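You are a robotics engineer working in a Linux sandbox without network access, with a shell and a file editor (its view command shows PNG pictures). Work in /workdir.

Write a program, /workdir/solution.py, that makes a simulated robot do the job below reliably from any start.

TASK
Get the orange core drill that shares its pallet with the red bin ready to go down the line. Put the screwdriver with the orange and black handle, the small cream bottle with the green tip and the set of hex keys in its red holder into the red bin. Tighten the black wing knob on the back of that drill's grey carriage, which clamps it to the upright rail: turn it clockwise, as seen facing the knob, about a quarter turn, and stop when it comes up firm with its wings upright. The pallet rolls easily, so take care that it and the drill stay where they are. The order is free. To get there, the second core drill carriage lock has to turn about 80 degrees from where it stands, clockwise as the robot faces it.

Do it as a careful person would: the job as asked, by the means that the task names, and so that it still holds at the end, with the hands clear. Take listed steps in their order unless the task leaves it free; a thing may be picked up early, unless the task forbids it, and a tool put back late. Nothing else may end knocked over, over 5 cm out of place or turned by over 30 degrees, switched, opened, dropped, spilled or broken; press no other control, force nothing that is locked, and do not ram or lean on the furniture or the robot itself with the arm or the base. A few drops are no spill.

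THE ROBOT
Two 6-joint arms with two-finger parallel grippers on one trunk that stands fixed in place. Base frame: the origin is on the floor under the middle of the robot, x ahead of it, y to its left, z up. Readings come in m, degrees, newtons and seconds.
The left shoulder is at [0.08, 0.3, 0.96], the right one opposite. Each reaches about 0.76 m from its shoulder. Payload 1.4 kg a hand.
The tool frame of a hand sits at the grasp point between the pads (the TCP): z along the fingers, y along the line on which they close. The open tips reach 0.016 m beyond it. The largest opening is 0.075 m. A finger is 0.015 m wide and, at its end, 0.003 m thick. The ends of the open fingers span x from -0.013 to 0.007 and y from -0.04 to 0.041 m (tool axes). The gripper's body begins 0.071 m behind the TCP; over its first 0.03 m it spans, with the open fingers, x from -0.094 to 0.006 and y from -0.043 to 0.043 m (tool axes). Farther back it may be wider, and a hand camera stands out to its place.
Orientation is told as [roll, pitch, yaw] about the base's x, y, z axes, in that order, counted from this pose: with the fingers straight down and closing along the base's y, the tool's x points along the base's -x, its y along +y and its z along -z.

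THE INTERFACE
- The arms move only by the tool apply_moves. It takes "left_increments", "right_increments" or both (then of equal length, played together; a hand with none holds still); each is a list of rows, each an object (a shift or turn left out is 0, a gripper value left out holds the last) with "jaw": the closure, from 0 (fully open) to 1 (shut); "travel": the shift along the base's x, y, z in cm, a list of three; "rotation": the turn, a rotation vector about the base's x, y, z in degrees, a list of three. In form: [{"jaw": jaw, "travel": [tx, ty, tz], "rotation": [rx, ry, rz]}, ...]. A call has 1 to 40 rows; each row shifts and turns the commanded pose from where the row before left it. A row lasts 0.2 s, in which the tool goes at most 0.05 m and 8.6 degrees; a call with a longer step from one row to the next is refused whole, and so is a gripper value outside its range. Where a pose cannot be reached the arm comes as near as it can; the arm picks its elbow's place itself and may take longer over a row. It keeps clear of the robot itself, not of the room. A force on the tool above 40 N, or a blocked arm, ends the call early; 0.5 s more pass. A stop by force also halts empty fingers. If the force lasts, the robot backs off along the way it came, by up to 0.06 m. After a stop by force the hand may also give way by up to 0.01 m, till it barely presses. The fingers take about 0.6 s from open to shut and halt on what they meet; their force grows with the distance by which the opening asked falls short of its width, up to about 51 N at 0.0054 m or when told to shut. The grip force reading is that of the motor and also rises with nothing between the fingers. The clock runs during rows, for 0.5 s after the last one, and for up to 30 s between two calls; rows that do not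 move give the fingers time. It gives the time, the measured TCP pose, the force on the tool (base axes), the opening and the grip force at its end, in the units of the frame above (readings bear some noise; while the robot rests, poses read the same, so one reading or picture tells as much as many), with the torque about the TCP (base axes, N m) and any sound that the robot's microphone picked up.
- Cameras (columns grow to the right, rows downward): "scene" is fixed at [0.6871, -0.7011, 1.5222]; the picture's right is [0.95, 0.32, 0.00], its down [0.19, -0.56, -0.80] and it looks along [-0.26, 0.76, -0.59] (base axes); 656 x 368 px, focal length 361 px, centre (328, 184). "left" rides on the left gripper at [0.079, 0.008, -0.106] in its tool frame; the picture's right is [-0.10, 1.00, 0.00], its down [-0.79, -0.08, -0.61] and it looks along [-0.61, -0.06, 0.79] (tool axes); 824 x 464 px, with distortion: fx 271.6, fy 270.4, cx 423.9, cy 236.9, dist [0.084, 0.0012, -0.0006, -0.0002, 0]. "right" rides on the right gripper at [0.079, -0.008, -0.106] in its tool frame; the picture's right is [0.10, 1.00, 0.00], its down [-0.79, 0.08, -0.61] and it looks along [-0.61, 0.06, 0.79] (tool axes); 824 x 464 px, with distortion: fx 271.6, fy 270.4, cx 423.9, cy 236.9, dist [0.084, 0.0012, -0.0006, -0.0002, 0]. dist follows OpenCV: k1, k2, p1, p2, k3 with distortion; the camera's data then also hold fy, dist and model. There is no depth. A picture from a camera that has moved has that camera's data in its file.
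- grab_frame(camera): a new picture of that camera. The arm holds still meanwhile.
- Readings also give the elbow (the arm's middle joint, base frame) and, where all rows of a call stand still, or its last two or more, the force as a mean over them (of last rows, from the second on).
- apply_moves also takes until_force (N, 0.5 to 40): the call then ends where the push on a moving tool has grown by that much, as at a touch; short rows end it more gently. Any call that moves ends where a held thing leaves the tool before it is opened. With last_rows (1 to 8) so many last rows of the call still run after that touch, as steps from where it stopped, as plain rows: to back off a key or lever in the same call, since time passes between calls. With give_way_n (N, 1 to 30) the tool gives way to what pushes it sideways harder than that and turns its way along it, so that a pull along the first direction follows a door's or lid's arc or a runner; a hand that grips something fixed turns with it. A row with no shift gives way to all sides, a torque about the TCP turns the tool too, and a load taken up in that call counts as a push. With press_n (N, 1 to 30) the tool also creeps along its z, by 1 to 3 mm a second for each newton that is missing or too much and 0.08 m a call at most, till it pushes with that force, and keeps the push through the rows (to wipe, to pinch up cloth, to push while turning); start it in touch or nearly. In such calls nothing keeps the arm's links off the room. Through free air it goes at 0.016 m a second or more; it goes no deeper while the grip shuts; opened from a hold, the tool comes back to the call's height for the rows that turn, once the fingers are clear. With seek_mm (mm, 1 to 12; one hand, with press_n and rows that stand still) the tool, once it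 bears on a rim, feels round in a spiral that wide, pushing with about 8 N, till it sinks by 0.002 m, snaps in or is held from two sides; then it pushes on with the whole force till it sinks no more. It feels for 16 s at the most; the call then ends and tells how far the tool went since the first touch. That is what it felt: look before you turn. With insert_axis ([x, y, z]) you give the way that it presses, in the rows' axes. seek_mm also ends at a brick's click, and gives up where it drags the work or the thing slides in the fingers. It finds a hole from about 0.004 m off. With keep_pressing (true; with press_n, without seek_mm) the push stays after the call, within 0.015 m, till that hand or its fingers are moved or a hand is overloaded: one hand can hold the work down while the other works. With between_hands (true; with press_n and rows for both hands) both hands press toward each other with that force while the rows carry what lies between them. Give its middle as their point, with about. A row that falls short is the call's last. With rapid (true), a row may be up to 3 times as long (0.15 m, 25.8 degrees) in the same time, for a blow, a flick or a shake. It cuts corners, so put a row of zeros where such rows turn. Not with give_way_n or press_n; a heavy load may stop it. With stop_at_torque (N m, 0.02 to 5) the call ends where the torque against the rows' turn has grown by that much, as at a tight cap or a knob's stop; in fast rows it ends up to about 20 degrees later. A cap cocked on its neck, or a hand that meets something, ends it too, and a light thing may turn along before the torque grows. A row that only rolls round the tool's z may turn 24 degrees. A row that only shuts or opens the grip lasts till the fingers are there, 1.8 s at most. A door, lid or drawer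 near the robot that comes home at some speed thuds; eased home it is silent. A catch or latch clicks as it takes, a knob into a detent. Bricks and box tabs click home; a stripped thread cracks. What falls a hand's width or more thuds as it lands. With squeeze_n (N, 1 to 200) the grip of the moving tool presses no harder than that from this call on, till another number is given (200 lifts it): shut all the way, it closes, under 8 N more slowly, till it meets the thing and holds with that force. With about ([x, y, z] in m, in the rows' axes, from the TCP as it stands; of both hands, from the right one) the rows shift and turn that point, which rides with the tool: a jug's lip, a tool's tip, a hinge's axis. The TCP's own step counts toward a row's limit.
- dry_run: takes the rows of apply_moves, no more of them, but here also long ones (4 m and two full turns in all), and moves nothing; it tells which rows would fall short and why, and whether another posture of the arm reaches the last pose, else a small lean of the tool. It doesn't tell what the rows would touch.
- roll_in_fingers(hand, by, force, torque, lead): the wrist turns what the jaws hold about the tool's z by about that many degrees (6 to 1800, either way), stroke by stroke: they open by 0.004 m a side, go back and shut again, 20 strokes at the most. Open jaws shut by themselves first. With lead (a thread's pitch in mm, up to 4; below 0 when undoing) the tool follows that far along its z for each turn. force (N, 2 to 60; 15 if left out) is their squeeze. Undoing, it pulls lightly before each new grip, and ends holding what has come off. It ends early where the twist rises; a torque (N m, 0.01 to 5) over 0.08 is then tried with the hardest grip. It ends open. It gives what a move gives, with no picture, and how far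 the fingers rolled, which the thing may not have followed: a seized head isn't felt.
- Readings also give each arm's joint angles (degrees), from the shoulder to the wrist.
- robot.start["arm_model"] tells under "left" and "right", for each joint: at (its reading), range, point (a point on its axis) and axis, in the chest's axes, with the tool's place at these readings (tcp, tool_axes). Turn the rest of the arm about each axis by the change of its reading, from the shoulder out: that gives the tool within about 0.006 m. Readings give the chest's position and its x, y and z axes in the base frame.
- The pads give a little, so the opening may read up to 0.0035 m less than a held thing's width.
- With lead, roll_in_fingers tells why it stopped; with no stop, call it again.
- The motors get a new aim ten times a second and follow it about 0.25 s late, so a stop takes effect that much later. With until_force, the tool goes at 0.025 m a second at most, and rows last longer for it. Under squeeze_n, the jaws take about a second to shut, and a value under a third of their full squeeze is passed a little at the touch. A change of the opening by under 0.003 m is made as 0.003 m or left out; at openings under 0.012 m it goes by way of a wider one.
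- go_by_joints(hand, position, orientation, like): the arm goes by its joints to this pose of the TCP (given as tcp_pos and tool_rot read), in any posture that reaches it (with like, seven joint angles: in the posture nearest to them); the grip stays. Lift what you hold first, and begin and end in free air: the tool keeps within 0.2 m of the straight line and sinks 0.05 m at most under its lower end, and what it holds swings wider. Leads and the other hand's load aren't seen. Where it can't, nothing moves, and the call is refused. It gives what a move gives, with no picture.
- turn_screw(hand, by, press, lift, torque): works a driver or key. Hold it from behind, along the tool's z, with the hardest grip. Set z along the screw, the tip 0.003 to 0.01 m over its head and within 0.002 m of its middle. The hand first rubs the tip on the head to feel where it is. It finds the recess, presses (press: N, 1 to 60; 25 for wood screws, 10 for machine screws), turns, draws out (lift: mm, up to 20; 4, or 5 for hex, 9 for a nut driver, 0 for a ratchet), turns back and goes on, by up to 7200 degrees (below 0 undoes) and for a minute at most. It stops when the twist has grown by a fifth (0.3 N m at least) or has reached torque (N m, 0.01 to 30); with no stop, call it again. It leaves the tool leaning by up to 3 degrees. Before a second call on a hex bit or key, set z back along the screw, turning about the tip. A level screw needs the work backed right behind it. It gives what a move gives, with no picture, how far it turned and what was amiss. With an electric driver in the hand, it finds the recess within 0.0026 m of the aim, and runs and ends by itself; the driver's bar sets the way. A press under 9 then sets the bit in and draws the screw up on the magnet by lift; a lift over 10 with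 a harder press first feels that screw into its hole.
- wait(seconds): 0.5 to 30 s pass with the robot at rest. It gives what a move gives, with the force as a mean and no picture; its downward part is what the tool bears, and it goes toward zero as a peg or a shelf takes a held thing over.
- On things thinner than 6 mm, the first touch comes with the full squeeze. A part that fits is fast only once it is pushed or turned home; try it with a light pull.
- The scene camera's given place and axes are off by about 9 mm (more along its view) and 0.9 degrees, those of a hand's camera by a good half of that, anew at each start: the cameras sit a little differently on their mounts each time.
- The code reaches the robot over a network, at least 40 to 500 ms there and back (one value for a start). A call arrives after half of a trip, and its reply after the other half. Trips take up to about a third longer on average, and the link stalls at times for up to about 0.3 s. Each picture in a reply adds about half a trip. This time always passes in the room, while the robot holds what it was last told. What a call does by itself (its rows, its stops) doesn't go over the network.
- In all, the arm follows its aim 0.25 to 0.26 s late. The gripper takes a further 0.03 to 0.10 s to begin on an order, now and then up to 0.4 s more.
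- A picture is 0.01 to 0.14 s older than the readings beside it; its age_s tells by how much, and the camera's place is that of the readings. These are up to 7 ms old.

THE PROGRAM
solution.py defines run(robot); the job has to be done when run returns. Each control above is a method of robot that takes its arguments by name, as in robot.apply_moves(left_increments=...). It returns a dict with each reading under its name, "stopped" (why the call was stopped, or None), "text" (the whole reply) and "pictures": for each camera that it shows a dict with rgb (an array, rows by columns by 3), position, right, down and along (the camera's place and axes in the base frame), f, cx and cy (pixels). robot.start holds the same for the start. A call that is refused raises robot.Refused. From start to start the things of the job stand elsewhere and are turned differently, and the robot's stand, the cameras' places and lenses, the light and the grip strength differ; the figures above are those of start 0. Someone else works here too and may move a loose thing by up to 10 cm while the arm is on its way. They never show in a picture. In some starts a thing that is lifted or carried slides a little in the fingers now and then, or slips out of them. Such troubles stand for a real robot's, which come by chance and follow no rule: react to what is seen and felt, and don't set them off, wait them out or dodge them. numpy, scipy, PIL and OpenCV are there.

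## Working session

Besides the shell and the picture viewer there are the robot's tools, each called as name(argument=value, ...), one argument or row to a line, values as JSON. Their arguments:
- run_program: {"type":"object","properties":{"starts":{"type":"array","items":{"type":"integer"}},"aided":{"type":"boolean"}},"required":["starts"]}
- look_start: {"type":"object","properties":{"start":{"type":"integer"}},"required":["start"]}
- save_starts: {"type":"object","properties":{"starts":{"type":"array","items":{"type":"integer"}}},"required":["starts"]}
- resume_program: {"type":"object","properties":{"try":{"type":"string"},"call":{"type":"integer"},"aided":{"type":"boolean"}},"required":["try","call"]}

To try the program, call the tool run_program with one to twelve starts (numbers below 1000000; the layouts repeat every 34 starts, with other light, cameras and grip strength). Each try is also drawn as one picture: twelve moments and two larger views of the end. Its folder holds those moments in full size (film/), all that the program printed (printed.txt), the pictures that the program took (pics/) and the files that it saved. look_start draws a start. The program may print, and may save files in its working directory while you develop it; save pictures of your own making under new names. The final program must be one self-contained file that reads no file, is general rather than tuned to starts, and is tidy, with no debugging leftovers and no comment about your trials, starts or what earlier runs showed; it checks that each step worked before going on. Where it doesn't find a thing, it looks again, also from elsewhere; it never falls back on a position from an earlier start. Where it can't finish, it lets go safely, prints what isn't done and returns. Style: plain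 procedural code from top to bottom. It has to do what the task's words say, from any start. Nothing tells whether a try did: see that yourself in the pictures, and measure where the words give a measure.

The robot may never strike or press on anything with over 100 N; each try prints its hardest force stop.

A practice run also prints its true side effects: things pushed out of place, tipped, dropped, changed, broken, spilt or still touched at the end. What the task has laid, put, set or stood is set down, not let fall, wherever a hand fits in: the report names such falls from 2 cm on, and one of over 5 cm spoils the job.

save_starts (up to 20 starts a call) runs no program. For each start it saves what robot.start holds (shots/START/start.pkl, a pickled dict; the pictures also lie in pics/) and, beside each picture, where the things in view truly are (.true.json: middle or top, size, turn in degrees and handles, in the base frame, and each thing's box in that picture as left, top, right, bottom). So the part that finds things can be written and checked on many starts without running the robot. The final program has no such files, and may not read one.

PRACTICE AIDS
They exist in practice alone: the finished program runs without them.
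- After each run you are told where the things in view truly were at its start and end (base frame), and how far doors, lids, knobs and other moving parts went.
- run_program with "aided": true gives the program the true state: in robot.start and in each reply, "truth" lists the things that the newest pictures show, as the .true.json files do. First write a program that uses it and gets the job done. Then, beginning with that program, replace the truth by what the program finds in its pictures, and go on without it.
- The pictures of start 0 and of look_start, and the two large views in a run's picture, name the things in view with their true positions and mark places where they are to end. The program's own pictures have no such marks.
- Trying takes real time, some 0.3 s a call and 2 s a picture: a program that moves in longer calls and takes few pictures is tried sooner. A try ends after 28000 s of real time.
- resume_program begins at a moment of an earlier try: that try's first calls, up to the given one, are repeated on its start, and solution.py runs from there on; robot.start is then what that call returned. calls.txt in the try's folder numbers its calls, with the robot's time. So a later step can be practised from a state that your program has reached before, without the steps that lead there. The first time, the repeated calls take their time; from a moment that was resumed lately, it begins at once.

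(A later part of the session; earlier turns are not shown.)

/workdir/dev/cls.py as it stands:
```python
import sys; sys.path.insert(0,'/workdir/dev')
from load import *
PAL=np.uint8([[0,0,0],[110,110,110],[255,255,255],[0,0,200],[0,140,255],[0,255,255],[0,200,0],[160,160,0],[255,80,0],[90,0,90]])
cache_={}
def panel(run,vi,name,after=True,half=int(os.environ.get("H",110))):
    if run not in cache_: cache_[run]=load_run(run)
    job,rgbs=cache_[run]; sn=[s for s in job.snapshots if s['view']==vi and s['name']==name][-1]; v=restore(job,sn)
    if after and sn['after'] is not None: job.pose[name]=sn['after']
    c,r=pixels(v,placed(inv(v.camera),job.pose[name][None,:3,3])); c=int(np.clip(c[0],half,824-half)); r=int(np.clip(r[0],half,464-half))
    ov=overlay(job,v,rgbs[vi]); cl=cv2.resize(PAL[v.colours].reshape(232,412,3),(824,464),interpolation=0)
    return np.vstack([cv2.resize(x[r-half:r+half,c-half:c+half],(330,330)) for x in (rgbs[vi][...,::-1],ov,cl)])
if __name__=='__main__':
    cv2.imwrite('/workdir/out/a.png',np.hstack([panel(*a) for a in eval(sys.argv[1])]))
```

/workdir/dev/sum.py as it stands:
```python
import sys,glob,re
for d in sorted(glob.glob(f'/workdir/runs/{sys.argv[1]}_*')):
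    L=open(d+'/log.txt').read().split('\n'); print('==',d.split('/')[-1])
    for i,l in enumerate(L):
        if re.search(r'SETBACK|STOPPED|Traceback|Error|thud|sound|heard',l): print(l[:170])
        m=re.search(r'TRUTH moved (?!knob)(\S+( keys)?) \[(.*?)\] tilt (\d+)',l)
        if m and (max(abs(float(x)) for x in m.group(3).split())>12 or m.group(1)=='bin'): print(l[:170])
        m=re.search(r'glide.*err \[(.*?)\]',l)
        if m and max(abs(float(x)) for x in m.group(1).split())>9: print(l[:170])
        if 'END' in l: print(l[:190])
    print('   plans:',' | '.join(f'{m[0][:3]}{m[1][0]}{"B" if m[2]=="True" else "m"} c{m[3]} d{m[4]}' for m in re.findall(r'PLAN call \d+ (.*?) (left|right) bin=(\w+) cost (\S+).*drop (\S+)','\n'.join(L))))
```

run_program(
  starts=[25,26,28,29,32,33,18,3,4,5,10,11],
  aided=true,
)

```text
start 25: the program ran to its end; ended at 438 s after 195 calls; force stops 0; side effects: none; picture: runs/016_start25/film.png
truly, at the start (base frame, m): hex key set middle [0.57, 0.04, 0.734], turned 0.0 degrees; parts bin middle [0.574, 0.209, 0.755], turned 34.0 degrees; threadlock bottle middle [0.471, 0.046, 0.782], turned 157.0 degrees; cross screwdriver middle [0.581, -0.205, 0.735], turned 97.0 degrees; second core drill carriage lock middle [0.704, 0.008, 1.094], turned to 90.0 degrees (shut 0.0, open 180.0)
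truly, at the end (base frame, m): hex key set middle [0.531, 0.218, 0.738], turned -65.0 degrees; parts bin middle [0.574, 0.209, 0.755], turned 35.0 degrees; threadlock bottle middle [0.619, 0.187, 0.786], turned -107.0 degrees; cross screwdriver middle [0.577, 0.209, 0.739], turned -85.0 degrees; second core drill carriage lock middle [0.704, 0.008, 1.093], turned to 180.0 degrees (shut 0.0, open 180.0); third core drill carriage lock middle [0.734, 0.669, 1.088], turned to 0.0 degrees (shut 0.0, open 180.0)
truly, parts that move: second core drill carriage lock turns from 0 (shut) to 180 (open) degrees: 90 at the start, 90 to 180 on the way, 180 at the end; second core drill feed shaft turns from 0 (shut) to 360 (open) degrees: 1.3 at the start, 1.3 to 2.5 on the way, 2.5 at the end; second core drill switch turns from -25 (shut) to 25 (open) degrees: -25 at the start, -25 to -25 on the way, -25 at the end; second core drill carriage slides from 0 (shut) to 256 (open) mm: -0.3 at the start, -0.6 to -0.3 on the way, -0.6 at the end; second pallet turntable turns from 0 (shut) to 360 (open) degrees: -0 at the start, -0 to 0.1 on the way, 0 at the end; conveyor roller turns from 0 (shut) to 360 (open) degrees: -0 at the start, -0 to -0 on the way, -0 at the end; second core drill water valve turns from 0 (shut) to 80 (open) degrees: 0 at the start, 0 to 0.1 on the way, 0.1 at the end; third core drill carriage lock turns from 0 (shut) to 180 (open) degrees: 0 at the start, 0 to 0 on the way, 0 at the end
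Trying again: the left arm was stopped.

start 26: the program ran to its end; ended at 357 s after 137 calls; force stops 0; side effects: none; picture: runs/016_start26/film.png
truly, at the start (base frame, m): hex key set middle [0.564, -0.048, 0.734], turned -107.0 degrees; parts bin middle [0.512, 0.136, 0.755], turned -170.0 degrees; threadlock bottle middle [0.666, -0.026, 0.782], turned -46.0 degrees; cross screwdriver middle [0.559, -0.218, 0.735], turned -12.0 degrees; second core drill carriage lock middle [0.704, -0.042, 1.094], turned to 90.0 degrees (shut 0.0, open 180.0)
truly, at the end (base frame, m): hex key set middle [0.514, 0.183, 0.747], turned -140.0 degrees; parts bin middle [0.512, 0.137, 0.755], turned -170.0 degrees; threadlock bottle middle [0.504, 0.098, 0.786], turned -57.0 degrees; cross screwdriver middle [0.52, 0.147, 0.739], turned 129.0 degrees; second core drill carriage lock middle [0.704, -0.042, 1.093], turned to 180.0 degrees (shut 0.0, open 180.0)
truly, parts that move: second core drill carriage lock turns from 0 (shut) to 180 (open) degrees: 90 at the start, 90 to 180 on the way, 180 at the end; second core drill feed shaft turns from 0 (shut) to 360 (open) degrees: 1.3 at the start, 1.3 to 2.5 on the way, 2.5 at the end; second core drill switch turns from -25 (shut) to 25 (open) degrees: -25 at the start, -25 to -25 on the way, -25 at the end; second core drill carriage slides from 0 (shut) to 256 (open) mm: -0.3 at the start, -0.6 to -0.3 on the way, -0.6 at the end; second core drill water valve turns from 0 (shut) to 80 (open) degrees: 0 at the start, 0 to 0 on the way, 0 at the end; second pallet turntable turns from 0 (shut) to 360 (open) degrees: -0 at the start, -0.1 to -0 on the way, -0 at the end; third core drill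 carriage lock turns from 0 (shut) to 180 (open) degrees: 0 at the start, 0 to 0 on the way, 0 at the end; conveyor roller turns from 0 (shut) to 360 (open) degrees: -0 at the start, -0 to 0.1 on the way, 0 at the end

start 28: the program ran to its end; ended at 506 s after 197 calls; force stops 0; side effects: none; picture: runs/016_start28/film.png
truly, at the start (base frame, m): hex key set middle [0.576, -0.008, 0.734], turned -173.0 degrees; parts bin middle [0.507, 0.154, 0.755], turned 93.0 degrees; threadlock bottle middle [0.45, -0.018, 0.782], turned -3.0 degrees; cross screwdriver middle [0.502, -0.176, 0.735], turned -127.0 degrees; second core drill carriage lock middle [0.654, 0.008, 1.094], turned to 90.0 degrees (shut 0.0, open 180.0); conveyor roller middle [0.745, 0.285, 0.637], turned to -0.0 degrees (shut 0.0, open 360.0); conveyor roller middle [0.745, -0.34, 0.637], turned to 0.0 degrees (shut 0.0, open 360.0); conveyor roller middle [0.745, -0.215, 0.637], turned to -0.0 degrees (shut 0.0, open 360.0); conveyor roller middle [0.745, 0.412, 0.637], turned to -0.0 degrees (shut 0.0, open 360.0); conveyor roller middle [0.745, 0.16, 0.637], turned to -0.0 degrees (shut 0.0, open 360.0)
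truly, at the end (base frame, m): hex key set middle [0.55, 0.153, 0.745], turned 96.0 degrees; parts bin middle [0.507, 0.154, 0.755], turned 93.0 degrees; threadlock bottle middle [0.462, 0.179, 0.786], turned -54.0 degrees; cross screwdriver middle [0.509, 0.159, 0.739], turned 36.0 degrees; second core drill carriage lock middle [0.654, 0.008, 1.093], turned to 180.0 degrees (shut 0.0, open 180.0); core drill middle [0.8, 0.665, 1.13], turned -2.0 degrees
truly, parts that move: second core drill carriage lock turns from 0 (shut) to 180 (open) degrees: 90 at the start, 90 to 180 on the way, 180 at the end; conveyor roller turns from 0 (shut) to 360 (open) degrees: -0 at the start, -0 to 0.4 on the way, 0.3 at the end; conveyor roller turns from 0 (shut) to 360 (open) degrees: 0 at the start, 0 to 0 on the way, 0 at the end; conveyor roller turns from 0 (shut) to 360 (open) degrees: -0 at the start, -0 to 0.4 on the way, 0.3 at the end; conveyor roller turns from 0 (shut) to 360 (open) degrees: -0 at the start, -0 to -0 on the way, -0 at the end; conveyor roller turns from 0 (shut) to 360 (open) degrees: -0 at the start, -0 to 0.4 on the way, 0.3 at the end; second core drill feed shaft turns from 0 (shut) to 360 (open) degrees: 1.3 at the start, 1.3 to 2.5 on the way, 2.5 at the end; second core drill carriage slides from 0 (shut) to 256 (open) mm: -0.3 at the start, -0.6 to -0.3 on the way, -0.6 at the end
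Trying again: the place of the screwdriver has changed.
Trying again: the place of the screwdriver has changed.

start 29: the program ran to its end; ended at 282 s after 138 calls; force stops 0; side effects: none; picture: runs/016_start29/film.png
truly, at the start (base frame, m): hex key set middle [0.496, -0.025, 0.734], turned 92.0 degrees; parts bin middle [0.55, 0.232, 0.755], turned -73.0 degrees; threadlock bottle middle [0.481, -0.156, 0.782], turned 123.0 degrees; cross screwdriver middle [0.572, -0.22, 0.735], turned 98.0 degrees; second core drill carriage lock middle [0.704, 0.008, 1.094], turned to 90.0 degrees (shut 0.0, open 180.0)
truly, at the end (base frame, m): hex key set middle [0.593, 0.245, 0.746], turned 116.0 degrees; parts bin middle [0.55, 0.232, 0.755], turned -73.0 degrees; threadlock bottle middle [0.515, 0.197, 0.786], turned 81.0 degrees; cross screwdriver middle [0.558, 0.23, 0.739], turned -16.0 degrees; second core drill carriage lock middle [0.704, 0.008, 1.093], turned to 180.0 degrees (shut 0.0, open 180.0)
truly, parts that move: second core drill carriage lock turns from 0 (shut) to 180 (open) degrees: 90 at the start, 90 to 180 on the way, 180 at the end; second core drill feed shaft turns from 0 (shut) to 360 (open) degrees: 1.3 at the start, 1.3 to 2.4 on the way, 2.4 at the end; second core drill switch turns from -25 (shut) to 25 (open) degrees: -25 at the start, -25 to -25 on the way, -25 at the end; second core drill carriage slides from 0 (shut) to 256 (open) mm: -0.3 at the start, -0.6 to -0.3 on the way, -0.6 at the end; second pallet turntable turns from 0 (shut) to 360 (open) degrees: -0 at the start, -0 to -0 on the way, -0 at the end; conveyor roller turns from 0 (shut) to 360 (open) degrees: -0 at the start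, -0 to -0 on the way, -0 at the end; second core drill water valve turns from 0 (shut) to 80 (open) degrees: 0 at the start, 0 to 0.1 on the way, 0.1 at the end; third core drill carriage lock turns from 0 (shut) to 180 (open) degrees: 0 at the start, 0 to 0 on the way, 0 at the end

start 32: the program ran to its end; ended at 259 s after 118 calls; force stops 0; side effects: none; picture: runs/016_start32/film.png
truly, at the start (base frame, m): hex key set middle [0.6, -0.054, 0.734], turned 156.0 degrees; parts bin middle [0.505, 0.119, 0.755], turned -79.0 degrees; threadlock bottle middle [0.438, -0.095, 0.782], turned -11.0 degrees; cross screwdriver middle [0.54, -0.187, 0.735], turned 174.0 degrees; second core drill carriage lock middle [0.654, -0.042, 1.094], turned to 90.0 degrees (shut 0.0, open 180.0); conveyor roller middle [0.745, -0.265, 0.637], turned to -0.0 degrees (shut 0.0, open 360.0); conveyor roller middle [0.745, 0.235, 0.637], turned to -0.0 degrees (shut 0.0, open 360.0); conveyor roller middle [0.745, 0.362, 0.637], turned to -0.0 degrees (shut 0.0, open 360.0); conveyor roller middle [0.745, -0.39, 0.637], turned to 0.0 degrees (shut 0.0, open 360.0); core drill middle [0.77, -0.04, 1.13], turned 1.0 degrees
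truly, at the end (base frame, m): hex key set middle [0.454, 0.113, 0.745], turned 82.0 degrees; parts bin middle [0.505, 0.118, 0.755], turned -79.0 degrees; threadlock bottle middle [0.555, 0.153, 0.786], turned -42.0 degrees; cross screwdriver middle [0.506, 0.125, 0.739], turned 160.0 degrees; second core drill carriage lock middle [0.654, -0.042, 1.093], turned to 180.0 degrees (shut 0.0, open 180.0); third core drill carriage lock middle [0.684, 0.619, 1.09], turned to 0.0 degrees (shut 0.0, open 180.0); core drill middle [0.8, 0.615, 1.13], turned -2.0 degrees
truly, parts that move: second core drill carriage lock turns from 0 (shut) to 180 (open) degrees: 90 at the start, 90 to 180 on the way, 180 at the end; conveyor roller turns from 0 (shut) to 360 (open) degrees: -0 at the start, -0.2 to -0 on the way, -0.2 at the end; conveyor roller turns from 0 (shut) to 360 (open) degrees: -0 at the start, -0.2 to 0.1 on the way, -0.2 at the end; conveyor roller turns from 0 (shut) to 360 (open) degrees: -0 at the start, -0 to -0 on the way, -0 at the end; conveyor roller turns from 0 (shut) to 360 (open) degrees: 0 at the start, 0 to 0 on the way, 0 at the end; second core drill feed shaft turns from 0 (shut) to 360 (open) degrees: 1.3 at the start, 1.3 to 2.2 on the way, 2.2 at the end; second core drill switch turns from -25 (shut) to 25 (open) degrees: -25 at the start, -25 to -25 on the way, -25 at the end; second core drill carriage slides from 0 (shut) to 256 (open) mm: -0.3 at the start, -0.5 to -0.3 on the way, -0.5 at the end

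start 33: the program ran to its end; ended at 383 s after 164 calls; force stops 0; side effects: none; picture: runs/016_start33/film.png
truly, at the start (base frame, m): hex key set middle [0.568, -0.103, 0.734], turned -92.0 degrees; parts bin middle [0.592, 0.082, 0.755], turned -93.0 degrees; threadlock bottle middle [0.514, -0.083, 0.782], turned -176.0 degrees; cross screwdriver middle [0.462, -0.234, 0.735], turned 122.0 degrees; second core drill carriage lock middle [0.654, -0.092, 1.094], turned to 90.0 degrees (shut 0.0, open 180.0); core drill middle [0.77, -0.09, 1.13], turned 1.0 degrees; conveyor roller middle [0.745, -0.315, 0.637], turned to -0.0 degrees (shut 0.0, open 360.0); conveyor roller middle [0.745, 0.312, 0.637], turned to -0.0 degrees (shut 0.0, open 360.0); second pallet turntable middle [0.745, -0.11, 0.708], turned to -0.0 degrees (shut 0.0, open 360.0); conveyor roller middle [0.745, -0.19, 0.637], turned to -0.0 degrees (shut 0.0, open 360.0); conveyor roller middle [0.745, 0.185, 0.637], turned to -0.0 degrees (shut 0.0, open 360.0); conveyor roller middle [0.745, -0.44, 0.637], turned to 0.0 degrees (shut 0.0, open 360.0); conveyor roller middle [0.745, 0.437, 0.637], turned to -0.0 degrees (shut 0.0, open 360.0); line pallet middle [0.745, -0.11, 0.672], turned 0.0 degrees
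truly, at the end (base frame, m): hex key set middle [0.569, 0.116, 0.738], turned -175.0 degrees; parts bin middle [0.592, 0.081, 0.755], turned -93.0 degrees; threadlock bottle middle [0.644, 0.054, 0.786], turned 141.0 degrees; cross screwdriver middle [0.601, 0.075, 0.739], turned 27.0 degrees; second core drill carriage lock middle [0.654, -0.093, 1.093], turned to 180.0 degrees (shut 0.0, open 180.0); third pallet turntable middle [0.745, 0.552, 0.708], turned to -0.0 degrees (shut 0.0, open 360.0)
truly, parts that move: second core drill carriage lock turns from 0 (shut) to 180 (open) degrees: 90 at the start, 90 to 180 on the way, 180 at the end; conveyor roller turns from 0 (shut) to 360 (open) degrees: -0 at the start, -0.9 to -0 on the way, -0.9 at the end; conveyor roller turns from 0 (shut) to 360 (open) degrees: -0 at the start, -0 to -0 on the way, -0 at the end; second pallet turntable turns from 0 (shut) to 360 (open) degrees: -0 at the start, -0 to 0.1 on the way, 0 at the end; conveyor roller turns from 0 (shut) to 360 (open) degrees: -0 at the start, -0.9 to -0 on the way, -0.9 at the end; conveyor roller turns from 0 (shut) to 360 (open) degrees: -0 at the start, -0.9 to -0 on the way, -0.9 at the end; conveyor roller turns from 0 (shut) to 360 (open) degrees: 0 at the start, 0 to 0 on the way, 0 at the end; conveyor roller turns from 0 (shut) to 360 (open) degrees: -0 at the start, -0 to -0 on the way, -0 at the end

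start 18: the program ran to its end; ended at 957 s after 360 calls; force stops 0; side effects: none; picture: runs/016_start18/film.png
truly, at the start (base frame, m): hex key set middle [0.492, 0.047, 0.734], turned -151.0 degrees; parts bin middle [0.573, 0.207, 0.755], turned 108.0 degrees; threadlock bottle middle [0.57, -0.032, 0.782], turned 76.0 degrees; cross screwdriver middle [0.597, -0.21, 0.735], turned 11.0 degrees; second core drill carriage lock middle [0.654, 0.008, 1.094], turned to 90.0 degrees (shut 0.0, open 180.0); conveyor roller middle [0.745, 0.285, 0.637], turned to -0.0 degrees (shut 0.0, open 360.0); conveyor roller middle [0.745, -0.34, 0.637], turned to 0.0 degrees (shut 0.0, open 360.0); conveyor roller middle [0.745, -0.215, 0.637], turned to -0.0 degrees (shut 0.0, open 360.0); conveyor roller middle [0.745, 0.412, 0.637], turned to -0.0 degrees (shut 0.0, open 360.0); conveyor roller middle [0.745, 0.16, 0.637], turned to -0.0 degrees (shut 0.0, open 360.0)
truly, at the end (base frame, m): hex key set middle [0.624, 0.185, 0.751], turned -176.0 degrees; parts bin middle [0.575, 0.207, 0.755], turned 108.0 degrees; threadlock bottle middle [0.513, 0.18, 0.786], turned 120.0 degrees; cross screwdriver middle [0.586, 0.205, 0.739], turned 50.0 degrees; second core drill carriage lock middle [0.654, 0.008, 1.093], turned to 180.0 degrees (shut 0.0, open 180.0); core drill middle [0.8, 0.665, 1.13], turned -2.0 degrees
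truly, parts that move: second core drill carriage lock turns from 0 (shut) to 180 (open) degrees: 90 at the start, 90 to 180 on the way, 180 at the end; conveyor roller turns from 0 (shut) to 360 (open) degrees: -0 at the start, -0 to 0.6 on the way, 0.2 at the end; conveyor roller turns from 0 (shut) to 360 (open) degrees: 0 at the start, 0 to 0 on the way, 0 at the end; conveyor roller turns from 0 (shut) to 360 (open) degrees: -0 at the start, -0 to 0.6 on the way, 0.3 at the end; conveyor roller turns from 0 (shut) to 360 (open) degrees: -0 at the start, -0 to -0 on the way, -0 at the end; conveyor roller turns from 0 (shut) to 360 (open) degrees: -0 at the start, -0 to 0.6 on the way, 0.2 at the end; second core drill feed shaft turns from 0 (shut) to 360 (open) degrees: 1.3 at the start, 1.3 to 2.6 on the way, 2.6 at the end; second core drill carriage slides from 0 (shut) to 256 (open) mm: -0.3 at the start, -0.6 to -0.3 on the way, -0.6 at the end
Trying again: the place of the screwdriver has changed.
Trying again: something was in the way of the hex keys.
Trying again: something was in the way of the hex keys.
Trying again: something was in the way of the bottle.
Trying again: something was in the way of the bottle.
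Trying again: no way to move the next thing was found.
Trying again: no way to move the next thing was found.
Trying again: no way to move the next thing was found.
Trying again: no way to move the next thing was found.
Trying again: no way to move the next thing was found.
Not done: putting the hex keys into the bin.

start 3: the program ran to its end; ended at 276 s after 117 calls; force stops 0; side effects: none; picture: runs/016_start3/film.png
truly, at the start (base frame, m): hex key set middle [0.533, -0.119, 0.734], turned -171.0 degrees; parts bin middle [0.581, 0.091, 0.755], turned -11.0 degrees; threadlock bottle middle [0.673, -0.11, 0.782], turned -19.0 degrees; cross screwdriver middle [0.646, -0.32, 0.735], turned -5.0 degrees; second core drill carriage lock middle [0.704, -0.092, 1.094], turned to 90.0 degrees (shut 0.0, open 180.0)
truly, at the end (base frame, m): hex key set middle [0.593, 0.151, 0.744], turned -170.0 degrees; parts bin middle [0.581, 0.091, 0.755], turned -11.0 degrees; threadlock bottle middle [0.598, 0.043, 0.786], turned 14.0 degrees; cross screwdriver middle [0.59, 0.094, 0.739], turned 49.0 degrees; second core drill carriage lock middle [0.704, -0.092, 1.093], turned to 180.0 degrees (shut 0.0, open 180.0)
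truly, parts that move: second core drill carriage lock turns from 0 (shut) to 180 (open) degrees: 90 at the start, 89.9 to 180 on the way, 180 at the end; second core drill feed shaft turns from 0 (shut) to 360 (open) degrees: 1.3 at the start, 1.3 to 2.4 on the way, 2.4 at the end; second core drill switch turns from -25 (shut) to 25 (open) degrees: -25 at the start, -25 to -25 on the way, -25 at the end; second core drill carriage slides from 0 (shut) to 256 (open) mm: -0.3 at the start, -0.6 to -0.3 on the way, -0.6 at the end; second pallet turntable turns from 0 (shut) to 360 (open) degrees: -0 at the start, -0 to -0 on the way, -0 at the end; conveyor roller turns from 0 (shut) to 360 (open) degrees: -0 at the start, -0 to 0.1 on the way, 0.1 at the end; conveyor roller turns from 0 (shut) to 360 (open) degrees: -0 at the start, -0 to 0.1 on the way, 0.1 at the end; third core drill carriage lock turns from 0 (shut) to 180 (open) degrees: 0 at the start, 0 to 0 on the way, 0 at the end

start 4: the program ran to its end; ended at 385 s after 174 calls; force stops 0; side effects: none; picture: runs/016_start4/film.png
truly, at the start (base frame, m): hex key set middle [0.539, 0.037, 0.734], turned 68.0 degrees; parts bin middle [0.585, 0.217, 0.755], turned 113.0 degrees; threadlock bottle middle [0.682, 0.028, 0.782], turned -58.0 degrees; cross screwdriver middle [0.584, -0.153, 0.735], turned -28.0 degrees; second core drill carriage lock middle [0.704, 0.008, 1.094], turned to 90.0 degrees (shut 0.0, open 180.0)
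truly, at the end (base frame, m): hex key set middle [0.647, 0.241, 0.744], turned 98.0 degrees; parts bin middle [0.585, 0.218, 0.755], turned 113.0 degrees; threadlock bottle middle [0.539, 0.22, 0.786], turned -112.0 degrees; cross screwdriver middle [0.589, 0.224, 0.739], turned 52.0 degrees; second core drill carriage lock middle [0.704, 0.009, 1.093], turned to 180.0 degrees (shut 0.0, open 180.0)
truly, parts that move: second core drill carriage lock turns from 0 (shut) to 180 (open) degrees: 90 at the start, 90 to 180 on the way, 180 at the end; second core drill feed shaft turns from 0 (shut) to 360 (open) degrees: 1.3 at the start, 1.3 to 2.4 on the way, 2.4 at the end; second core drill switch turns from -25 (shut) to 25 (open) degrees: -25 at the start, -25 to -25 on the way, -25 at the end; second core drill carriage slides from 0 (shut) to 256 (open) mm: -0.3 at the start, -0.6 to -0.3 on the way, -0.6 at the end; second pallet turntable turns from 0 (shut) to 360 (open) degrees: -0 at the start, -0.1 to -0 on the way, -0 at the end; conveyor roller turns from 0 (shut) to 360 (open) degrees: -0 at the start, -0 to -0 on the way, -0 at the end; second core drill water valve turns from 0 (shut) to 80 (open) degrees: 0 at the start, 0 to 0.1 on the way, 0.1 at the end; second core drill spindle turns from 0 (shut) to 360 (open) degrees: 0 at the start, 0 to 0 on the way, 0 at the end
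Trying again: the place of the screwdriver has changed.

start 5: the program ran to its end; ended at 361 s after 169 calls; force stops 0; side effects: none; picture: runs/016_start5/film.png
truly, at the start (base frame, m): hex key set middle [0.568, -0.038, 0.734], turned 75.0 degrees; parts bin middle [0.507, 0.126, 0.755], turned 98.0 degrees; threadlock bottle middle [0.499, -0.018, 0.782], turned -175.0 degrees; cross screwdriver middle [0.582, -0.28, 0.735], turned 78.0 degrees; second core drill carriage lock middle [0.654, -0.042, 1.094], turned to 90.0 degrees (shut 0.0, open 180.0); conveyor roller middle [0.745, -0.265, 0.637], turned to -0.0 degrees (shut 0.0, open 360.0); conveyor roller middle [0.745, 0.235, 0.637], turned to -0.0 degrees (shut 0.0, open 360.0); conveyor roller middle [0.745, 0.362, 0.637], turned to -0.0 degrees (shut 0.0, open 360.0); conveyor roller middle [0.745, -0.39, 0.637], turned to 0.0 degrees (shut 0.0, open 360.0); core drill middle [0.77, -0.04, 1.13], turned 1.0 degrees
truly, at the end (base frame, m): hex key set middle [0.47, 0.155, 0.738], turned 15.0 degrees; parts bin middle [0.507, 0.126, 0.755], turned 98.0 degrees; threadlock bottle middle [0.557, 0.116, 0.786], turned 107.0 degrees; cross screwdriver middle [0.507, 0.136, 0.737], turned 43.0 degrees; second core drill carriage lock middle [0.654, -0.042, 1.093], turned to 180.0 degrees (shut 0.0, open 180.0)
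truly, parts that move: second core drill carriage lock turns from 0 (shut) to 180 (open) degrees: 90 at the start, 90 to 180 on the way, 180 at the end; conveyor roller turns from 0 (shut) to 360 (open) degrees: -0 at the start, -0 to 0.4 on the way, 0.4 at the end; conveyor roller turns from 0 (shut) to 360 (open) degrees: -0 at the start, -0 to 0.4 on the way, 0.4 at the end; conveyor roller turns from 0 (shut) to 360 (open) degrees: -0 at the start, -0 to -0 on the way, -0 at the end; conveyor roller turns from 0 (shut) to 360 (open) degrees: 0 at the start, 0 to 0 on the way, 0 at the end; second core drill feed shaft turns from 0 (shut) to 360 (open) degrees: 1.3 at the start, 1.3 to 2.2 on the way, 2.2 at the end; second core drill carriage slides from 0 (shut) to 256 (open) mm: -0.3 at the start, -0.5 to -0.3 on the way, -0.5 at the end; second core drill switch turns from -25 (shut) to 25 (open) degrees: -25 at the start, -25 to -25 on the way, -25 at the end
Trying again: the place of the screwdriver has changed.

start 10: the program ran to its end; ended at 427 s after 193 calls; force stops 0; side effects: none; picture: runs/016_start10/film.png
truly, at the start (base frame, m): hex key set middle [0.546, 0.02, 0.734], turned 153.0 degrees; parts bin middle [0.587, 0.208, 0.755], turned 141.0 degrees; threadlock bottle middle [0.59, -0.13, 0.782], turned -121.0 degrees; cross screwdriver middle [0.651, -0.145, 0.735], turned -92.0 degrees; second core drill carriage lock middle [0.704, 0.008, 1.094], turned to 90.0 degrees (shut 0.0, open 180.0)
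truly, at the end (base frame, m): hex key set middle [0.62, 0.24, 0.746], turned 144.0 degrees; parts bin middle [0.587, 0.206, 0.755], turned 141.0 degrees; threadlock bottle middle [0.58, 0.155, 0.786], turned -97.0 degrees; cross screwdriver middle [0.589, 0.208, 0.732], turned 21.0 degrees; second core drill carriage lock middle [0.704, 0.006, 1.093], turned to 180.0 degrees (shut 0.0, open 180.0)
truly, parts that move: second core drill carriage lock turns from 0 (shut) to 180 (open) degrees: 90 at the start, 90 to 180 on the way, 180 at the end; second core drill feed shaft turns from 0 (shut) to 360 (open) degrees: 1.3 at the start, 1.3 to 2.6 on the way, 2.6 at the end; second core drill switch turns from -25 (shut) to 25 (open) degrees: -25 at the start, -25 to -25 on the way, -25 at the end; second core drill carriage slides from 0 (shut) to 256 (open) mm: -0.3 at the start, -0.6 to -0.3 on the way, -0.6 at the end; second pallet turntable turns from 0 (shut) to 360 (open) degrees: -0 at the start, -0 to -0 on the way, 0 at the end; second core drill water valve turns from 0 (shut) to 80 (open) degrees: 0 at the start, 0 to 0.1 on the way, 0.1 at the end; third core drill carriage lock turns from 0 (shut) to 180 (open) degrees: 0 at the start, 0 to 0 on the way, 0 at the end; second core drill spindle turns from 0 (shut) to 360 (open) degrees: 0 at the start, 0 to 0 on the way, -0 at the end
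Trying again: the left arm was stopped.

start 11: the program ran to its end; ended at 326 s after 139 calls; force stops 0; side effects: none; picture: runs/016_start11/film.png
truly, at the start (base frame, m): hex key set middle [0.64, -0.052, 0.734], turned -96.0 degrees; parts bin middle [0.559, 0.118, 0.755], turned -93.0 degrees; threadlock bottle middle [0.482, -0.044, 0.782], turned -155.0 degrees; cross screwdriver middle [0.603, -0.183, 0.735], turned -162.0 degrees; second core drill carriage lock middle [0.704, -0.042, 1.094], turned to 90.0 degrees (shut 0.0, open 180.0)
truly, at the end (base frame, m): hex key set middle [0.529, 0.13, 0.747], turned -111.0 degrees; parts bin middle [0.559, 0.118, 0.755], turned -93.0 degrees; threadlock bottle middle [0.625, 0.142, 0.786], turned -112.0 degrees; cross screwdriver middle [0.566, 0.121, 0.739], turned 143.0 degrees; second core drill carriage lock middle [0.704, -0.042, 1.093], turned to 180.0 degrees (shut 0.0, open 180.0)
truly, parts that move: second core drill carriage lock turns from 0 (shut) to 180 (open) degrees: 90 at the start, 90 to 180 on the way, 180 at the end; second core drill feed shaft turns from 0 (shut) to 360 (open) degrees: 1.3 at the start, 1.3 to 2.2 on the way, 2.2 at the end; second core drill switch turns from -25 (shut) to 25 (open) degrees: -25 at the start, -25 to -25 on the way, -25 at the end; second core drill carriage slides from 0 (shut) to 256 (open) mm: -0.3 at the start, -0.5 to -0.3 on the way, -0.5 at the end; second core drill water valve turns from 0 (shut) to 80 (open) degrees: 0 at the start, 0 to 0.1 on the way, 0.1 at the end; second pallet turntable turns from 0 (shut) to 360 (open) degrees: -0 at the start, -0.1 to -0 on the way, -0.1 at the end; third core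 drill carriage lock turns from 0 (shut) to 180 (open) degrees: 0 at the start, 0 to 0 on the way, 0 at the end; second core drill spindle turns from 0 (shut) to 360 (open) degrees: 0 at the start, 0 to 0 on the way, -0 at the end
Trying again: the place of the bin has changed.
```

```bash
cd /workdir; python dev/sum.py 016
```

```text
== 016_start10
[  188]    STOPPED stopped in row 7 (left hand): the held thing left the tool; the commanded pose is now the measured one
[  188] SETBACK call 84 the left arm was stopped
[  427] END bin 5,7,0 0.5 | knob 4,6,2 0.3 | bott 4,8,-1 | hex  5,7,-3 1.0 | scre 3,4,4 -1.2 real 1381 cpu 125 views 51
   plans: botrm c2.6 d1 | botrm c1.8 d1 | scrlB c41.9 d15 | scrrm c25.6 d1 | scrrm c14.6 d1 | scrlB c9.8 d13 | scrlB c4.9 d12 | hexlB c4.9 d11 | hexlB c3.1 d11 | botlB c1.4 d2 | botlB c0.6 d2
== 016_start11
[  148]    TRUTH moved screwdriver [  0.  -1. -15.] tilt 43 
[  209] SETBACK call 93 the place of the bin has changed
[  326] END bin 6,2,0 -0.4 | knob 3,3,-2 -0.7 | bott 3,1,-1 | hex  3,1,1 -1.2 | scre 7,2,-2 -0.9 real 715 cpu 97 views 42
   plans: scrrB c10.2 d15 | scrrB c7.5 d12 | hexrB c23.0 d14 | hexrB c5.7 d14 | botlB c2.2 d2 | botlB c2.4 d2 | botlB c1.3 d2
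== 016_start18
[  182]    TRUTH moved screwdriver [  5. -42.   0.] tilt 0 
[  182]    TRUTH moved screwdriver [  2. -14.   0.] tilt 0 
[  182] SETBACK call 80 the place of the screwdriver has changed
[  397]   glide left [559.  207.2 741.6] err [ 8.4  0.  22.7] 2.3 F [-8.9, 2.4, 11.0] w 35.7
[  397] SETBACK call 164 something was in the way of the hex keys
[  422]   glide left [550.3 183.9 737.4] err [18.9 -2.9 28.5] 5.0 F [-6.2, 2.2, 11.3] w 35.7
[  422] SETBACK call 174 something was in the way of the hex keys
[  449]   glide left [577.4 191.4 739.8] err [13.2 -2.3 22.7] 3.3 F [-7.8, 1.9, 9.0] w 35.7
[  550]   glide left [568.7 207.8 777.4] err [34.1 -7.  46. ] 11.4 F [-0.4, 0.1, 9.0] w 36.6
[  550] SETBACK call 229 something was in the way of the bottle
[  566]    TRUTH moved hex keys [16. -2. -3.] tilt 15 
[  569]   glide left [544.5 201.1 777.4] err [33.2 -3.4 50.2] 11.3 F [-2.2, 2.3, 12.2] w 36.8
[  569] SETBACK call 237 something was in the way of the bottle
[  587]    TRUTH moved bottle [-25.  -9.  -3.] tilt 0 
[  650] SETBACK call 271 no way to move the next thing was found
[  723] SETBACK call 293 no way to move the next thing was found
[  794] SETBACK call 315 no way to move the next thing was found
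[  867] SETBACK call 337 no way to move the next thing was found
[  950] SETBACK call 359 no way to move the next thing was found
[  956] END bin -7,0,0 0.0 | knob -9,1,1 -0.1 | bott -8,0,0 | hex  LOST | scre -10,-4,-6 -2.0 real 2398 cpu 296 views 122
   plans: scrrm c7.4 d-0 | scrrm c6.5 d0 | scrlB c5.2 d7 | scrlB c6.3 d9 | scrlB c4.3 d10 | hexlB c1.6 d2 | hexlB c0.4 d2 | hexlB c1.9 d4 | hexlB c0.9 d3 | hexlB c2.4 d6 | hexlB c1.4 d5 | botlB c1.1 d2 | botlB c0.3 d2 | botlB c1.0 d2 | botlB c1.2 d2
== 016_start25
[  285]    STOPPED stopped in row 7 (left hand): the held thing left the tool; the commanded pose is now the measured one
[  285] SETBACK call 130 the left arm was stopped
[  438] END bin -7,-5,0 -0.3 | knob -9,-4,-1 -0.8 | bott -9,-6,-1 | hex  -8,-7,1 0.8 | scre -8,-0,-3 -0.1 real 1068 cpu 127 views 57
   plans: scrrm c10.6 d0 | scrrm c9.2 d0 | scrlB c6.4 d5 | scrlB c3.7 d6 | hexlB c8.2 d12 | hexlB c5.9 d4 | hexlB c3.0 d5 | botlB c1.3 d2 | botlB c0.5 d2
== 016_start26
[  357] END bin 1,1,0 -0.7 | knob -8,0,-0 0.1 | bott -3,-1,-1 | hex  -8,-2,-6 -0.3 | scre -1,-3,-4 1.8 real 724 cpu 84 views 41
   plans: scrrB c5.6 d6 | scrrB c4.8 d6 | hexrB c6.5 d14 | hexrB c4.9 d13 | botrB c2.0 d2 | botrB c0.8 d2
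== 016_start28
[  151]    TRUTH moved screwdriver [ 75. -42.   8.] tilt 63 
[  151]     ['heard: thud']
[  151]    TRUTH moved screwdriver [ 91. -38.  -8.] tilt 6 
[  151] SETBACK call 62 the place of the screwdriver has changed
[  292] SETBACK call 113 the place of the screwdriver has changed
[  506] END bin -2,2,0 0.2 | knob -3,5,1 1.6 | bott -3,1,-2 | hex  0,5,-6 -0.8 | scre -6,-2,-4 1.6 real 1570 cpu 124 views 58
   plans: scrrB c9.2 d10 | scrrm c11.3 d1 | scrrm c7.6 d1 | scrlB c5.1 d5 | scrlB c5.1 d6 | scrlB c3.7 d7 | hexlB c11.1 d11 | hexlB c3.3 d10 | botlB c1.8 d2 | botlB c0.7 d2
== 016_start29
[  282] END bin -12,-6,0 0.4 | knob -15,-8,1 0.2 | bott -14,-8,-1 | hex  -11,-6,-8 2.4 | scre -16,-2,-3 0.5 real 683 cpu 72 views 35
   plans: scrrm c9.2 d1 | scrrm c7.5 d1 | scrlB c6.2 d9 | scrlB c3.7 d7 | hexlB c5.4 d11 | hexlB c3.4 d11 | botlB c1.5 d2 | botlB c0.6 d2
== 016_start3
[  276] END bin -12,6,0 1.1 | knob -15,2,-1 -0.6 | bott -11,1,-1 | hex  -15,5,-3 -0.2 | scre -16,-1,-4 -0.4 real 583 cpu 62 views 31
   plans: scrrB c9.5 d5 | scrrB c7.2 d8 | hexrB c8.9 d15 | hexrB c7.3 d15 | botrB c2.7 d2 | botrB c1.6 d2
== 016_start32
[  259] END bin 5,-1,0 0.2 | knob 2,3,-1 -0.1 | bott 3,-2,-2 | hex  1,-4,-8 -1.0 | scre 7,-3,-5 -4.4 real 555 cpu 63 views 31
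   plans: scrrB c9.1 d9 | scrrB c7.4 d9 | hexlB c5.6 d12 | hexlB c3.1 d11 | botlB c1.8 d2 | botlB c0.9 d2
== 016_start33
[  382] END bin -11,5,0 0.0 | knob -19,11,-1 -0.9 | bott -13,7,-1 | hex  -13,4,-2 1.6 | scre -16,2,-5 0.2 real 872 cpu 98 views 45
   plans: scrrm c6.7 d-0 | scrrm c5.9 d0 | scrlB c5.5 d8 | scrlB c4.0 d6 | hexrB c4.9 d7 | hexrB c3.0 d6 | botlB c1.8 d2 | botlB c1.0 d2
== 016_start4
[  122]    TRUTH moved screwdriver [ -9. -32.   0.] tilt 0 
[  122]    TRUTH moved screwdriver [ -5. -22.   0.] tilt 2 
[  125] SETBACK call 61 the place of the screwdriver has changed
[  227]    TRUTH moved screwdriver [  0.  -1. -15.] tilt 0 
[  385] END bin -5,-1,0 0.2 | knob -10,1,1 0.3 | bott -9,3,-1 | hex  -7,1,-0 -0.3 | scre -7,-5,-5 2.2 real 1052 cpu 112 views 53
   plans: scrlB c7.5 d13 | scrlB c9.1 d13 | scrlB c6.6 d15 | hexlB c10.1 d13 | hexlB c3.5 d11 | botlB c2.6 d2 | botlB c0.9 d2
== 016_start5
[  120]    TRUTH moved screwdriver [70. 21. -2.] tilt 79 
[  120] SETBACK call 59 the place of the screwdriver has changed
[  361] END bin -4,-4,0 -0.0 | knob -10,-6,-1 -1.0 | bott -4,-7,-2 | hex  -2,-4,-0 -0.4 | scre -6,-9,-1 -4.4 real 1010 cpu 108 views 47
   plans: scrrB c6.2 d6 | scrrB c9.0 d6 | scrrB c4.8 d9 | hexrm c8.2 d2 | hexrm c6.6 d2 | hexrB c5.6 d11 | hexrB c4.3 d11 | botlB c1.3 d2 | botlB c0.4 d2
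```

```bash
cd /workdir; cut -c1-175 runs/016_start18/log.txt | awk -F'[][]' '$2>290 && $2<640' | grep -v jaw
```

```text
[  292]    TRUTH moved screwdriver [  5.  -6. -10.] tilt 22 
[  293]   glide left [538.1 187.4 782.8] err [-0.2  0.5 -1.4] 0.5 F [3.6, -1.3, -2.2] w 42.8
[  295]   glide left [537.9 187.9 841.3] err [-1.2  0.  -0.3] 0.1 F [1.3, 0.4, -2.8] w 42.8
[  295] look 37 left links 6 play 0.9: bin -6,0,0 -0.2 | knob -9,1,1 -0.1 | bott -7,1,0 | hex  -8,1,0 -0.0 | scre LOST 
[  306] look 38 left links 5 play 1.1: bin -10,-1,0 0.1 | knob -9,1,1 -0.1 | bott -7,1,0 | hex  -8,1,0 -0.1 | scre LOST 
[  310] look 39 left links 6 play 0.9: bin -8,-1,0 0.1 | knob -9,1,1 -0.1 | bott -9,2,0 | hex  -8,-0,0 0.2 | scre LOST 
[  315] look 40 left links 6 play 1.3: bin -8,-1,0 0.1 | knob -9,1,1 -0.1 | bott -9,3,0 | hex  -9,-0,0 -0.2 | scre LOST 
[  322] look 41 left links 6 play 0.9: bin -8,-1,0 -0.6 | knob -9,1,1 -0.1 | bott -12,2,0 | hex  -9,0,0 0.2 | scre LOST 
[  326] look 42 left links 6 play 0.4: bin -9,-2,0 -0.8 | knob -9,1,1 -0.1 | bott -11,1,0 | hex  -9,0,0 0.7 | scre LOST 
[  335] look 43 right links 6 play 0.8: bin -9,-1,0 -0.4 | knob -9,1,1 -0.1 | bott -11,-2,0 | hex  -9,0,0 0.7 | scre LOST 
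[  340] look 44 right links 6 play 0.7: bin -9,-1,0 0.1 | knob -9,1,1 -0.1 | bott -10,-1,0 | hex  -9,1,0 -0.3 | scre LOST 
[  345] look 45 right links 6 play 0.9: bin -9,1,0 -0.2 | knob -9,1,1 -0.1 | bott -10,-1,0 | hex  -9,1,0 -1.0 | scre LOST 
[  352] look 46 right links 6 play 0.8: bin -7,1,0 -0.4 | knob -9,1,1 -0.1 | bott -12,0,0 | hex  -9,1,0 -1.1 | scre LOST 
[  356] look 47 right links 6 play 0.9: bin -5,0,0 0.2 | knob -9,1,1 -0.1 | bott -11,-0,0 | hex  -9,1,0 -0.3 | scre LOST 
[  356]   search screwdriver 10 False
[  356] PLAN call 147 hex keys left bin=True cost 1.6 tilt 40 open 73 spot [564.3 208.6 739. ] drop 2
[  369] look 48 left links 6 play 0.9: bin -6,1,0 -0.3 | knob -9,1,1 -0.1 | bott -9,-1,0 | hex  -7,0,0 -0.2 | scre LOST 
[  372]   glide left [479.6  44.3 779.1] err [-2.3 -0.3 -2.7] 0.3 F [0.1, -0.3, 1.6] w 72.5
[  372] look 49 left links 6 play 0.5: bin -5,4,0 -0.3 | knob -9,1,1 -0.1 | bott -8,-1,0 | hex  -7,1,0 0.5 | scre LOST 
[  377]   glide left [479.4  44.9 739.1] err [ 0.6  0.4 -1. ] 0.2 F [1.0, -2.9, -1.1] w 72.5
[  381]   glide left [481.6  44.8 829.7] err [ 1.2  0.9 -2.2] 0.6 F [0.5, 0.0, -3.1] w 35.7
[  388] look 50 left links 0 play 0.0: bin -4,3,0 0.4 | knob -9,1,1 -0.1 | bott -8,-1,0 | hex  -7,1,2 0.2 | scre LOST grip [-1.  0.  5.]
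[  388] PLAN call 159 hex keys left bin=True cost 0.4 tilt 40 open 73 spot [562.8 208.6 738.5] drop 2
[  392]   glide left [559.  207.2 816.6] err [ 0.7 -0.5 -0.2] 0.5 F [-4.4, 2.0, -1.9] w 35.7
[  397]   glide left [559.  207.2 741.6] err [ 8.4  0.  22.7] 2.3 F [-8.9, 2.4, 11.0] w 35.7
[  397] SETBACK call 164 something was in the way of the hex keys
[  404] look 51 left links 1 play 0.2: bin -5,3,0 0.6 | knob -9,1,1 -0.1 | bott -8,-2,0 | hex  -7,0,5 -0.4 | scre LOST grip [-3.3  0.   2.4]
[  404] PLAN call 167 hex keys left bin=True cost 1.9 tilt 40 open 73 spot [552.5 185.7 740.7] drop 4
[  411] look 52 left links 3 play 0.1: bin -5,1,0 0.8 | knob -9,1,1 -0.1 | bott -7,-1,0 | hex  -7,0,7 1.1 | scre LOST grip [-4.9  0.   0.6]
[  411] PLAN call 169 hex keys left bin=True cost 0.9 tilt 40 open 73 spot [554.2 185.  740.2] drop 3
[  417]   glide left [550.3 183.9 812.4] err [-1.5  1.7 -2.7] 0.3 F [3.1, -2.6, -2.5] w 35.7
[  422]   glide left [550.3 183.9 737.4] err [18.9 -2.9 28.5] 5.0 F [-6.2, 2.2, 11.3] w 35.7
[  422] SETBACK call 174 something was in the way of the hex keys
[  430] look 53 left links 4 play 0.1: bin -5,1,0 0.7 | knob -9,1,1 -0.1 | bott -6,-1,0 | hex  -7,-1,7 0.5 | scre LOST grip [-5.1  0.   0.3]
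[  430] PLAN call 177 hex keys left bin=True cost 2.4 tilt 40 open 73 spot [579.  189.3 743.3] drop 6
[  438] look 54 left links 4 play 1.0: bin -4,2,0 -0.1 | knob -9,1,1 -0.1 | bott -6,-1,0 | hex  -7,0,7 -0.3 | scre LOST grip [-4.8  0.   0.8]
[  438] PLAN call 179 hex keys left bin=True cost 1.4 tilt 37 open 73 spot [581.7 191.9 742.1] drop 5
[  444]   glide left [577.4 191.4 814.8] err [ 1.1 -0.6  0. ] 0.4 F [0.0, 1.1, -2.0] w 35.7
[  449]   glide left [577.4 191.4 739.8] err [13.2 -2.3 22.7] 3.3 F [-7.8, 1.9, 9.0] w 35.7
[  451]    TRUTH moved hex keys [ 3.  2. -4.] tilt 20 
[  451]    TRUTH moved screwdriver [-3.  3.  0.] tilt 12 
[  453]   glide left [588.9 190.2 777.4] err [ 1.3 -2.4 -0.4] 1.0 F [1.3, -0.2, -2.8] w 48.8
[  454]   glide left [590.2 187.8 837. ] err [-0.6 -0.3 -1.3] 0.3 F [-1.0, 0.0, -2.3] w 48.8
[  454] look 55 left links 3 play 0.3: bin -4,1,0 -0.4 | knob -9,1,1 -0.1 | bott -6,-1,0 | hex  -10,-1,-16 0.8 | scre LOST 
[  464] look 56 left links 6 play 0.8: bin -8,-1,0 -0.5 | knob -9,1,1 -0.1 | bott -7,-0,0 | hex  LOST | scre LOST 
[  468] look 57 left links 6 play 1.9: bin -8,-3,0 -0.3 | knob -9,1,1 -0.1 | bott -10,2,0 | hex  LOST | scre LOST 
[  472] look 58 left links 6 play 1.4: bin -9,-3,0 -0.5 | knob -9,1,1 -0.1 | bott -9,2,0 | hex  LOST | scre LOST 
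[  478] look 59 left links 6 play 1.3: bin -9,-2,0 -0.6 | knob -9,1,1 -0.1 | bott -11,0,0 | hex  LOST | scre LOST 
[  482] look 60 left links 6 play 0.5: bin -10,-2,0 -1.6 | knob -9,1,1 -0.1 | bott -10,-0,0 | hex  LOST | scre LOST 
[  491] look 61 right links 6 play 0.8: bin -10,-2,0 -1.6 | knob -9,1,1 -0.1 | bott -10,-5,0 | hex  LOST | scre LOST 
[  495] look 62 right links 6 play 1.0: bin -9,-2,0 0.1 | knob -9,1,1 -0.1 | bott -9,-2,0 | hex  LOST | scre LOST 
[  499] look 63 right links 6 play 0.9: bin -10,-1,0 0.7 | knob -9,1,1 -0.1 | bott -9,-2,0 | hex  LOST | scre LOST 
[  505] look 64 right links 6 play 1.2: bin -7,-1,0 0.1 | knob -9,1,1 -0.1 | bott -11,-1,0 | hex  LOST | scre LOST 
[  509] look 65 right links 6 play 1.8: bin -6,-1,0 0.3 | knob -9,1,1 -0.1 | bott -10,-1,0 | hex  LOST | scre LOST 
[  509]   search hex keys 10 False
[  509]   search screwdriver 10 False
[  509] PLAN call 211 bottle left bin=True cost 1.1 tilt 52 open 73 spot [571.  207.9 787. ] drop 2
[  521] look 66 left links 6 play 1.0: bin -6,-1,0 0.3 | knob -9,1,1 -0.1 | bott -10,-0,0 | hex  LOST | scre LOST 
[  524]   glide left [559.  -30.  812.8] err [-0.8  1.6 -3.2] 0.3 F [0.6, -0.6, 1.2] w 73.1
[  524] look 67 left links 6 play 0.5: bin -6,-1,0 0.3 | knob -9,1,1 -0.1 | bott -8,-1,0 | hex  LOST | scre LOST 
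[  529]   glide left [560.9 -30.8 772.8] err [-0.3  0.7 -1.9] 0.4 F [-0.6, 0.9, -1.9] w 73.1
[  534]   glide left [560.9 -30.2 861.4] err [-1.4 -0.9 -2.7] 0.1 F [-1.4, -0.5, -3.4] w 37.0
[  538] look 68 left links 0 play 0.0: bin -5,-0,0 -0.5 | knob -9,1,1 -0.1 | bott -7,-1,2 | hex  LOST | scre LOST grip [-9.  -0.  -4.1]
[  538] PLAN call 224 bottle left bin=True cost 0.3 tilt 52 open 73 spot [570.9 208.6 787. ] drop 2
[  544]   glide left [568.7 207.8 852.4] err [ 0.3 -0.1  0.1] 0.3 F [1.2, -1.3, -2.3] w 36.8
[  547]    TRUTH moved hex keys [ 2. -3.  0.] tilt 19 
[  550]   glide left [568.7 207.8 777.4] err [34.1 -7.  46. ] 11.4 F [-0.4, 0.1, 9.0] w 36.6
[  550] SETBACK call 229 something was in the way of the bottle
[  558] look 69 left links 0 play 0.0: bin -4,3,0 -0.1 | knob -9,1,1 -0.1 | bott -6,1,2 | hex  LOST | scre LOST grip [-9.  -0.  -4.1]
[  558] PLAN call 232 bottle left bin=True cost 1.0 tilt 52 open 73 spot [546.8 201.8 787. ] drop 2
[  564]   glide left [544.5 201.1 852.4] err [-1.7  0.9 -3.5] 0.4 F [-4.2, 1.6, 0.0] w 36.6
[  566]    TRUTH moved hex keys [16. -2. -3.] tilt 15 
[  569]   glide left [544.5 201.1 777.4] err [33.2 -3.4 50.2] 11.3 F [-2.2, 2.3, 12.2] w 36.8
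[  569] SETBACK call 237 something was in the way of the bottle
[  576] look 70 left links 0 play 0.0: bin -4,1,0 0.0 | knob -9,1,1 -0.1 | bott -8,-2,-0 | hex  LOST | scre LOST grip [-8.7  0.  -3.8]
[  576] PLAN call 240 bottle left bin=True cost 1.2 tilt 52 open 73 spot [529.5 183.7 787. ] drop 2
[  580]   glide left [527.3 183.  852.7] err [-0.7  0.7 -0.8] 0.2 F [-0.4, -0.7, -3.1] w 36.8
[  584]   glide left [527.3 183.  777.7] err [-0.4  4.   1.2] 1.3 F [-4.2, 2.3, 3.0] w 36.8
[  587]    TRUTH moved bottle [-25.  -9.  -3.] tilt 0 
[  588]   glide left [526.8 184.  807.6] err [ 0.7 -0.4  1.2] 0.9 F [-0.5, 0.0, -2.0] w 49.9
[  590]   glide left [527.4 183.6 868.8] err [-2.1  0.4 -1.6] 0.4 F [0.8, -0.3, -2.6] w 49.9
[  590] look 71 left links 0 play 0.0: bin -4,2,0 -0.5 | knob -9,1,1 -0.1 | bott LOST | hex  LOST | scre LOST 
[  600] look 72 left links 6 play 0.8: bin -9,-0,0 -0.1 | knob -9,1,1 -0.1 | bott LOST | hex  LOST | scre LOST 
[  604] look 73 left links 6 play 1.8: bin -9,0,0 0.1 | knob -9,1,1 -0.1 | bott LOST | hex  LOST | scre LOST 
[  609] look 74 left links 6 play 1.3: bin -9,-1,0 0.4 | knob -9,1,1 -0.1 | bott LOST | hex  LOST | scre LOST 
[  616] look 75 left links 6 play 1.3: bin -8,-1,0 -0.1 | knob -9,1,1 -0.1 | bott LOST | hex  LOST | scre LOST 
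[  620] look 76 left links 6 play 0.7: bin -9,-2,0 -0.1 | knob -9,1,1 -0.1 | bott LOST | hex  LOST | scre LOST 
[  630] look 77 right links 6 play 0.7: bin -9,-2,0 -0.1 | knob -9,1,1 -0.1 | bott LOST | hex  LOST | scre LOST 
[  634] look 78 right links 6 play 0.8: bin -9,-3,0 0.1 | knob -9,1,1 -0.1 | bott LOST | hex  LOST | scre LOST 
[  638] look 79 right links 6 play 0.7: bin -8,-1,0 0.9 | knob -9,1,1 -0.1 | bott LOST | hex  LOST | scre LOST 
```

```bash
cd /workdir; cat > dev/cls2.py <<'E'
# class maps about the bin: cls2.py "[(run,view),...]"
import sys; sys.path.insert(0,'/workdir/dev')
from cls import *
cv2.imwrite('/workdir/out/a.png',np.hstack([panel(r,v,'bin') for r,v in eval(sys.argv[1])]))
E
H=90 python dev/cls2.py "[('016_start18',v) for v in (37,39,41,44,57)]"
```

```text
(no output)
```

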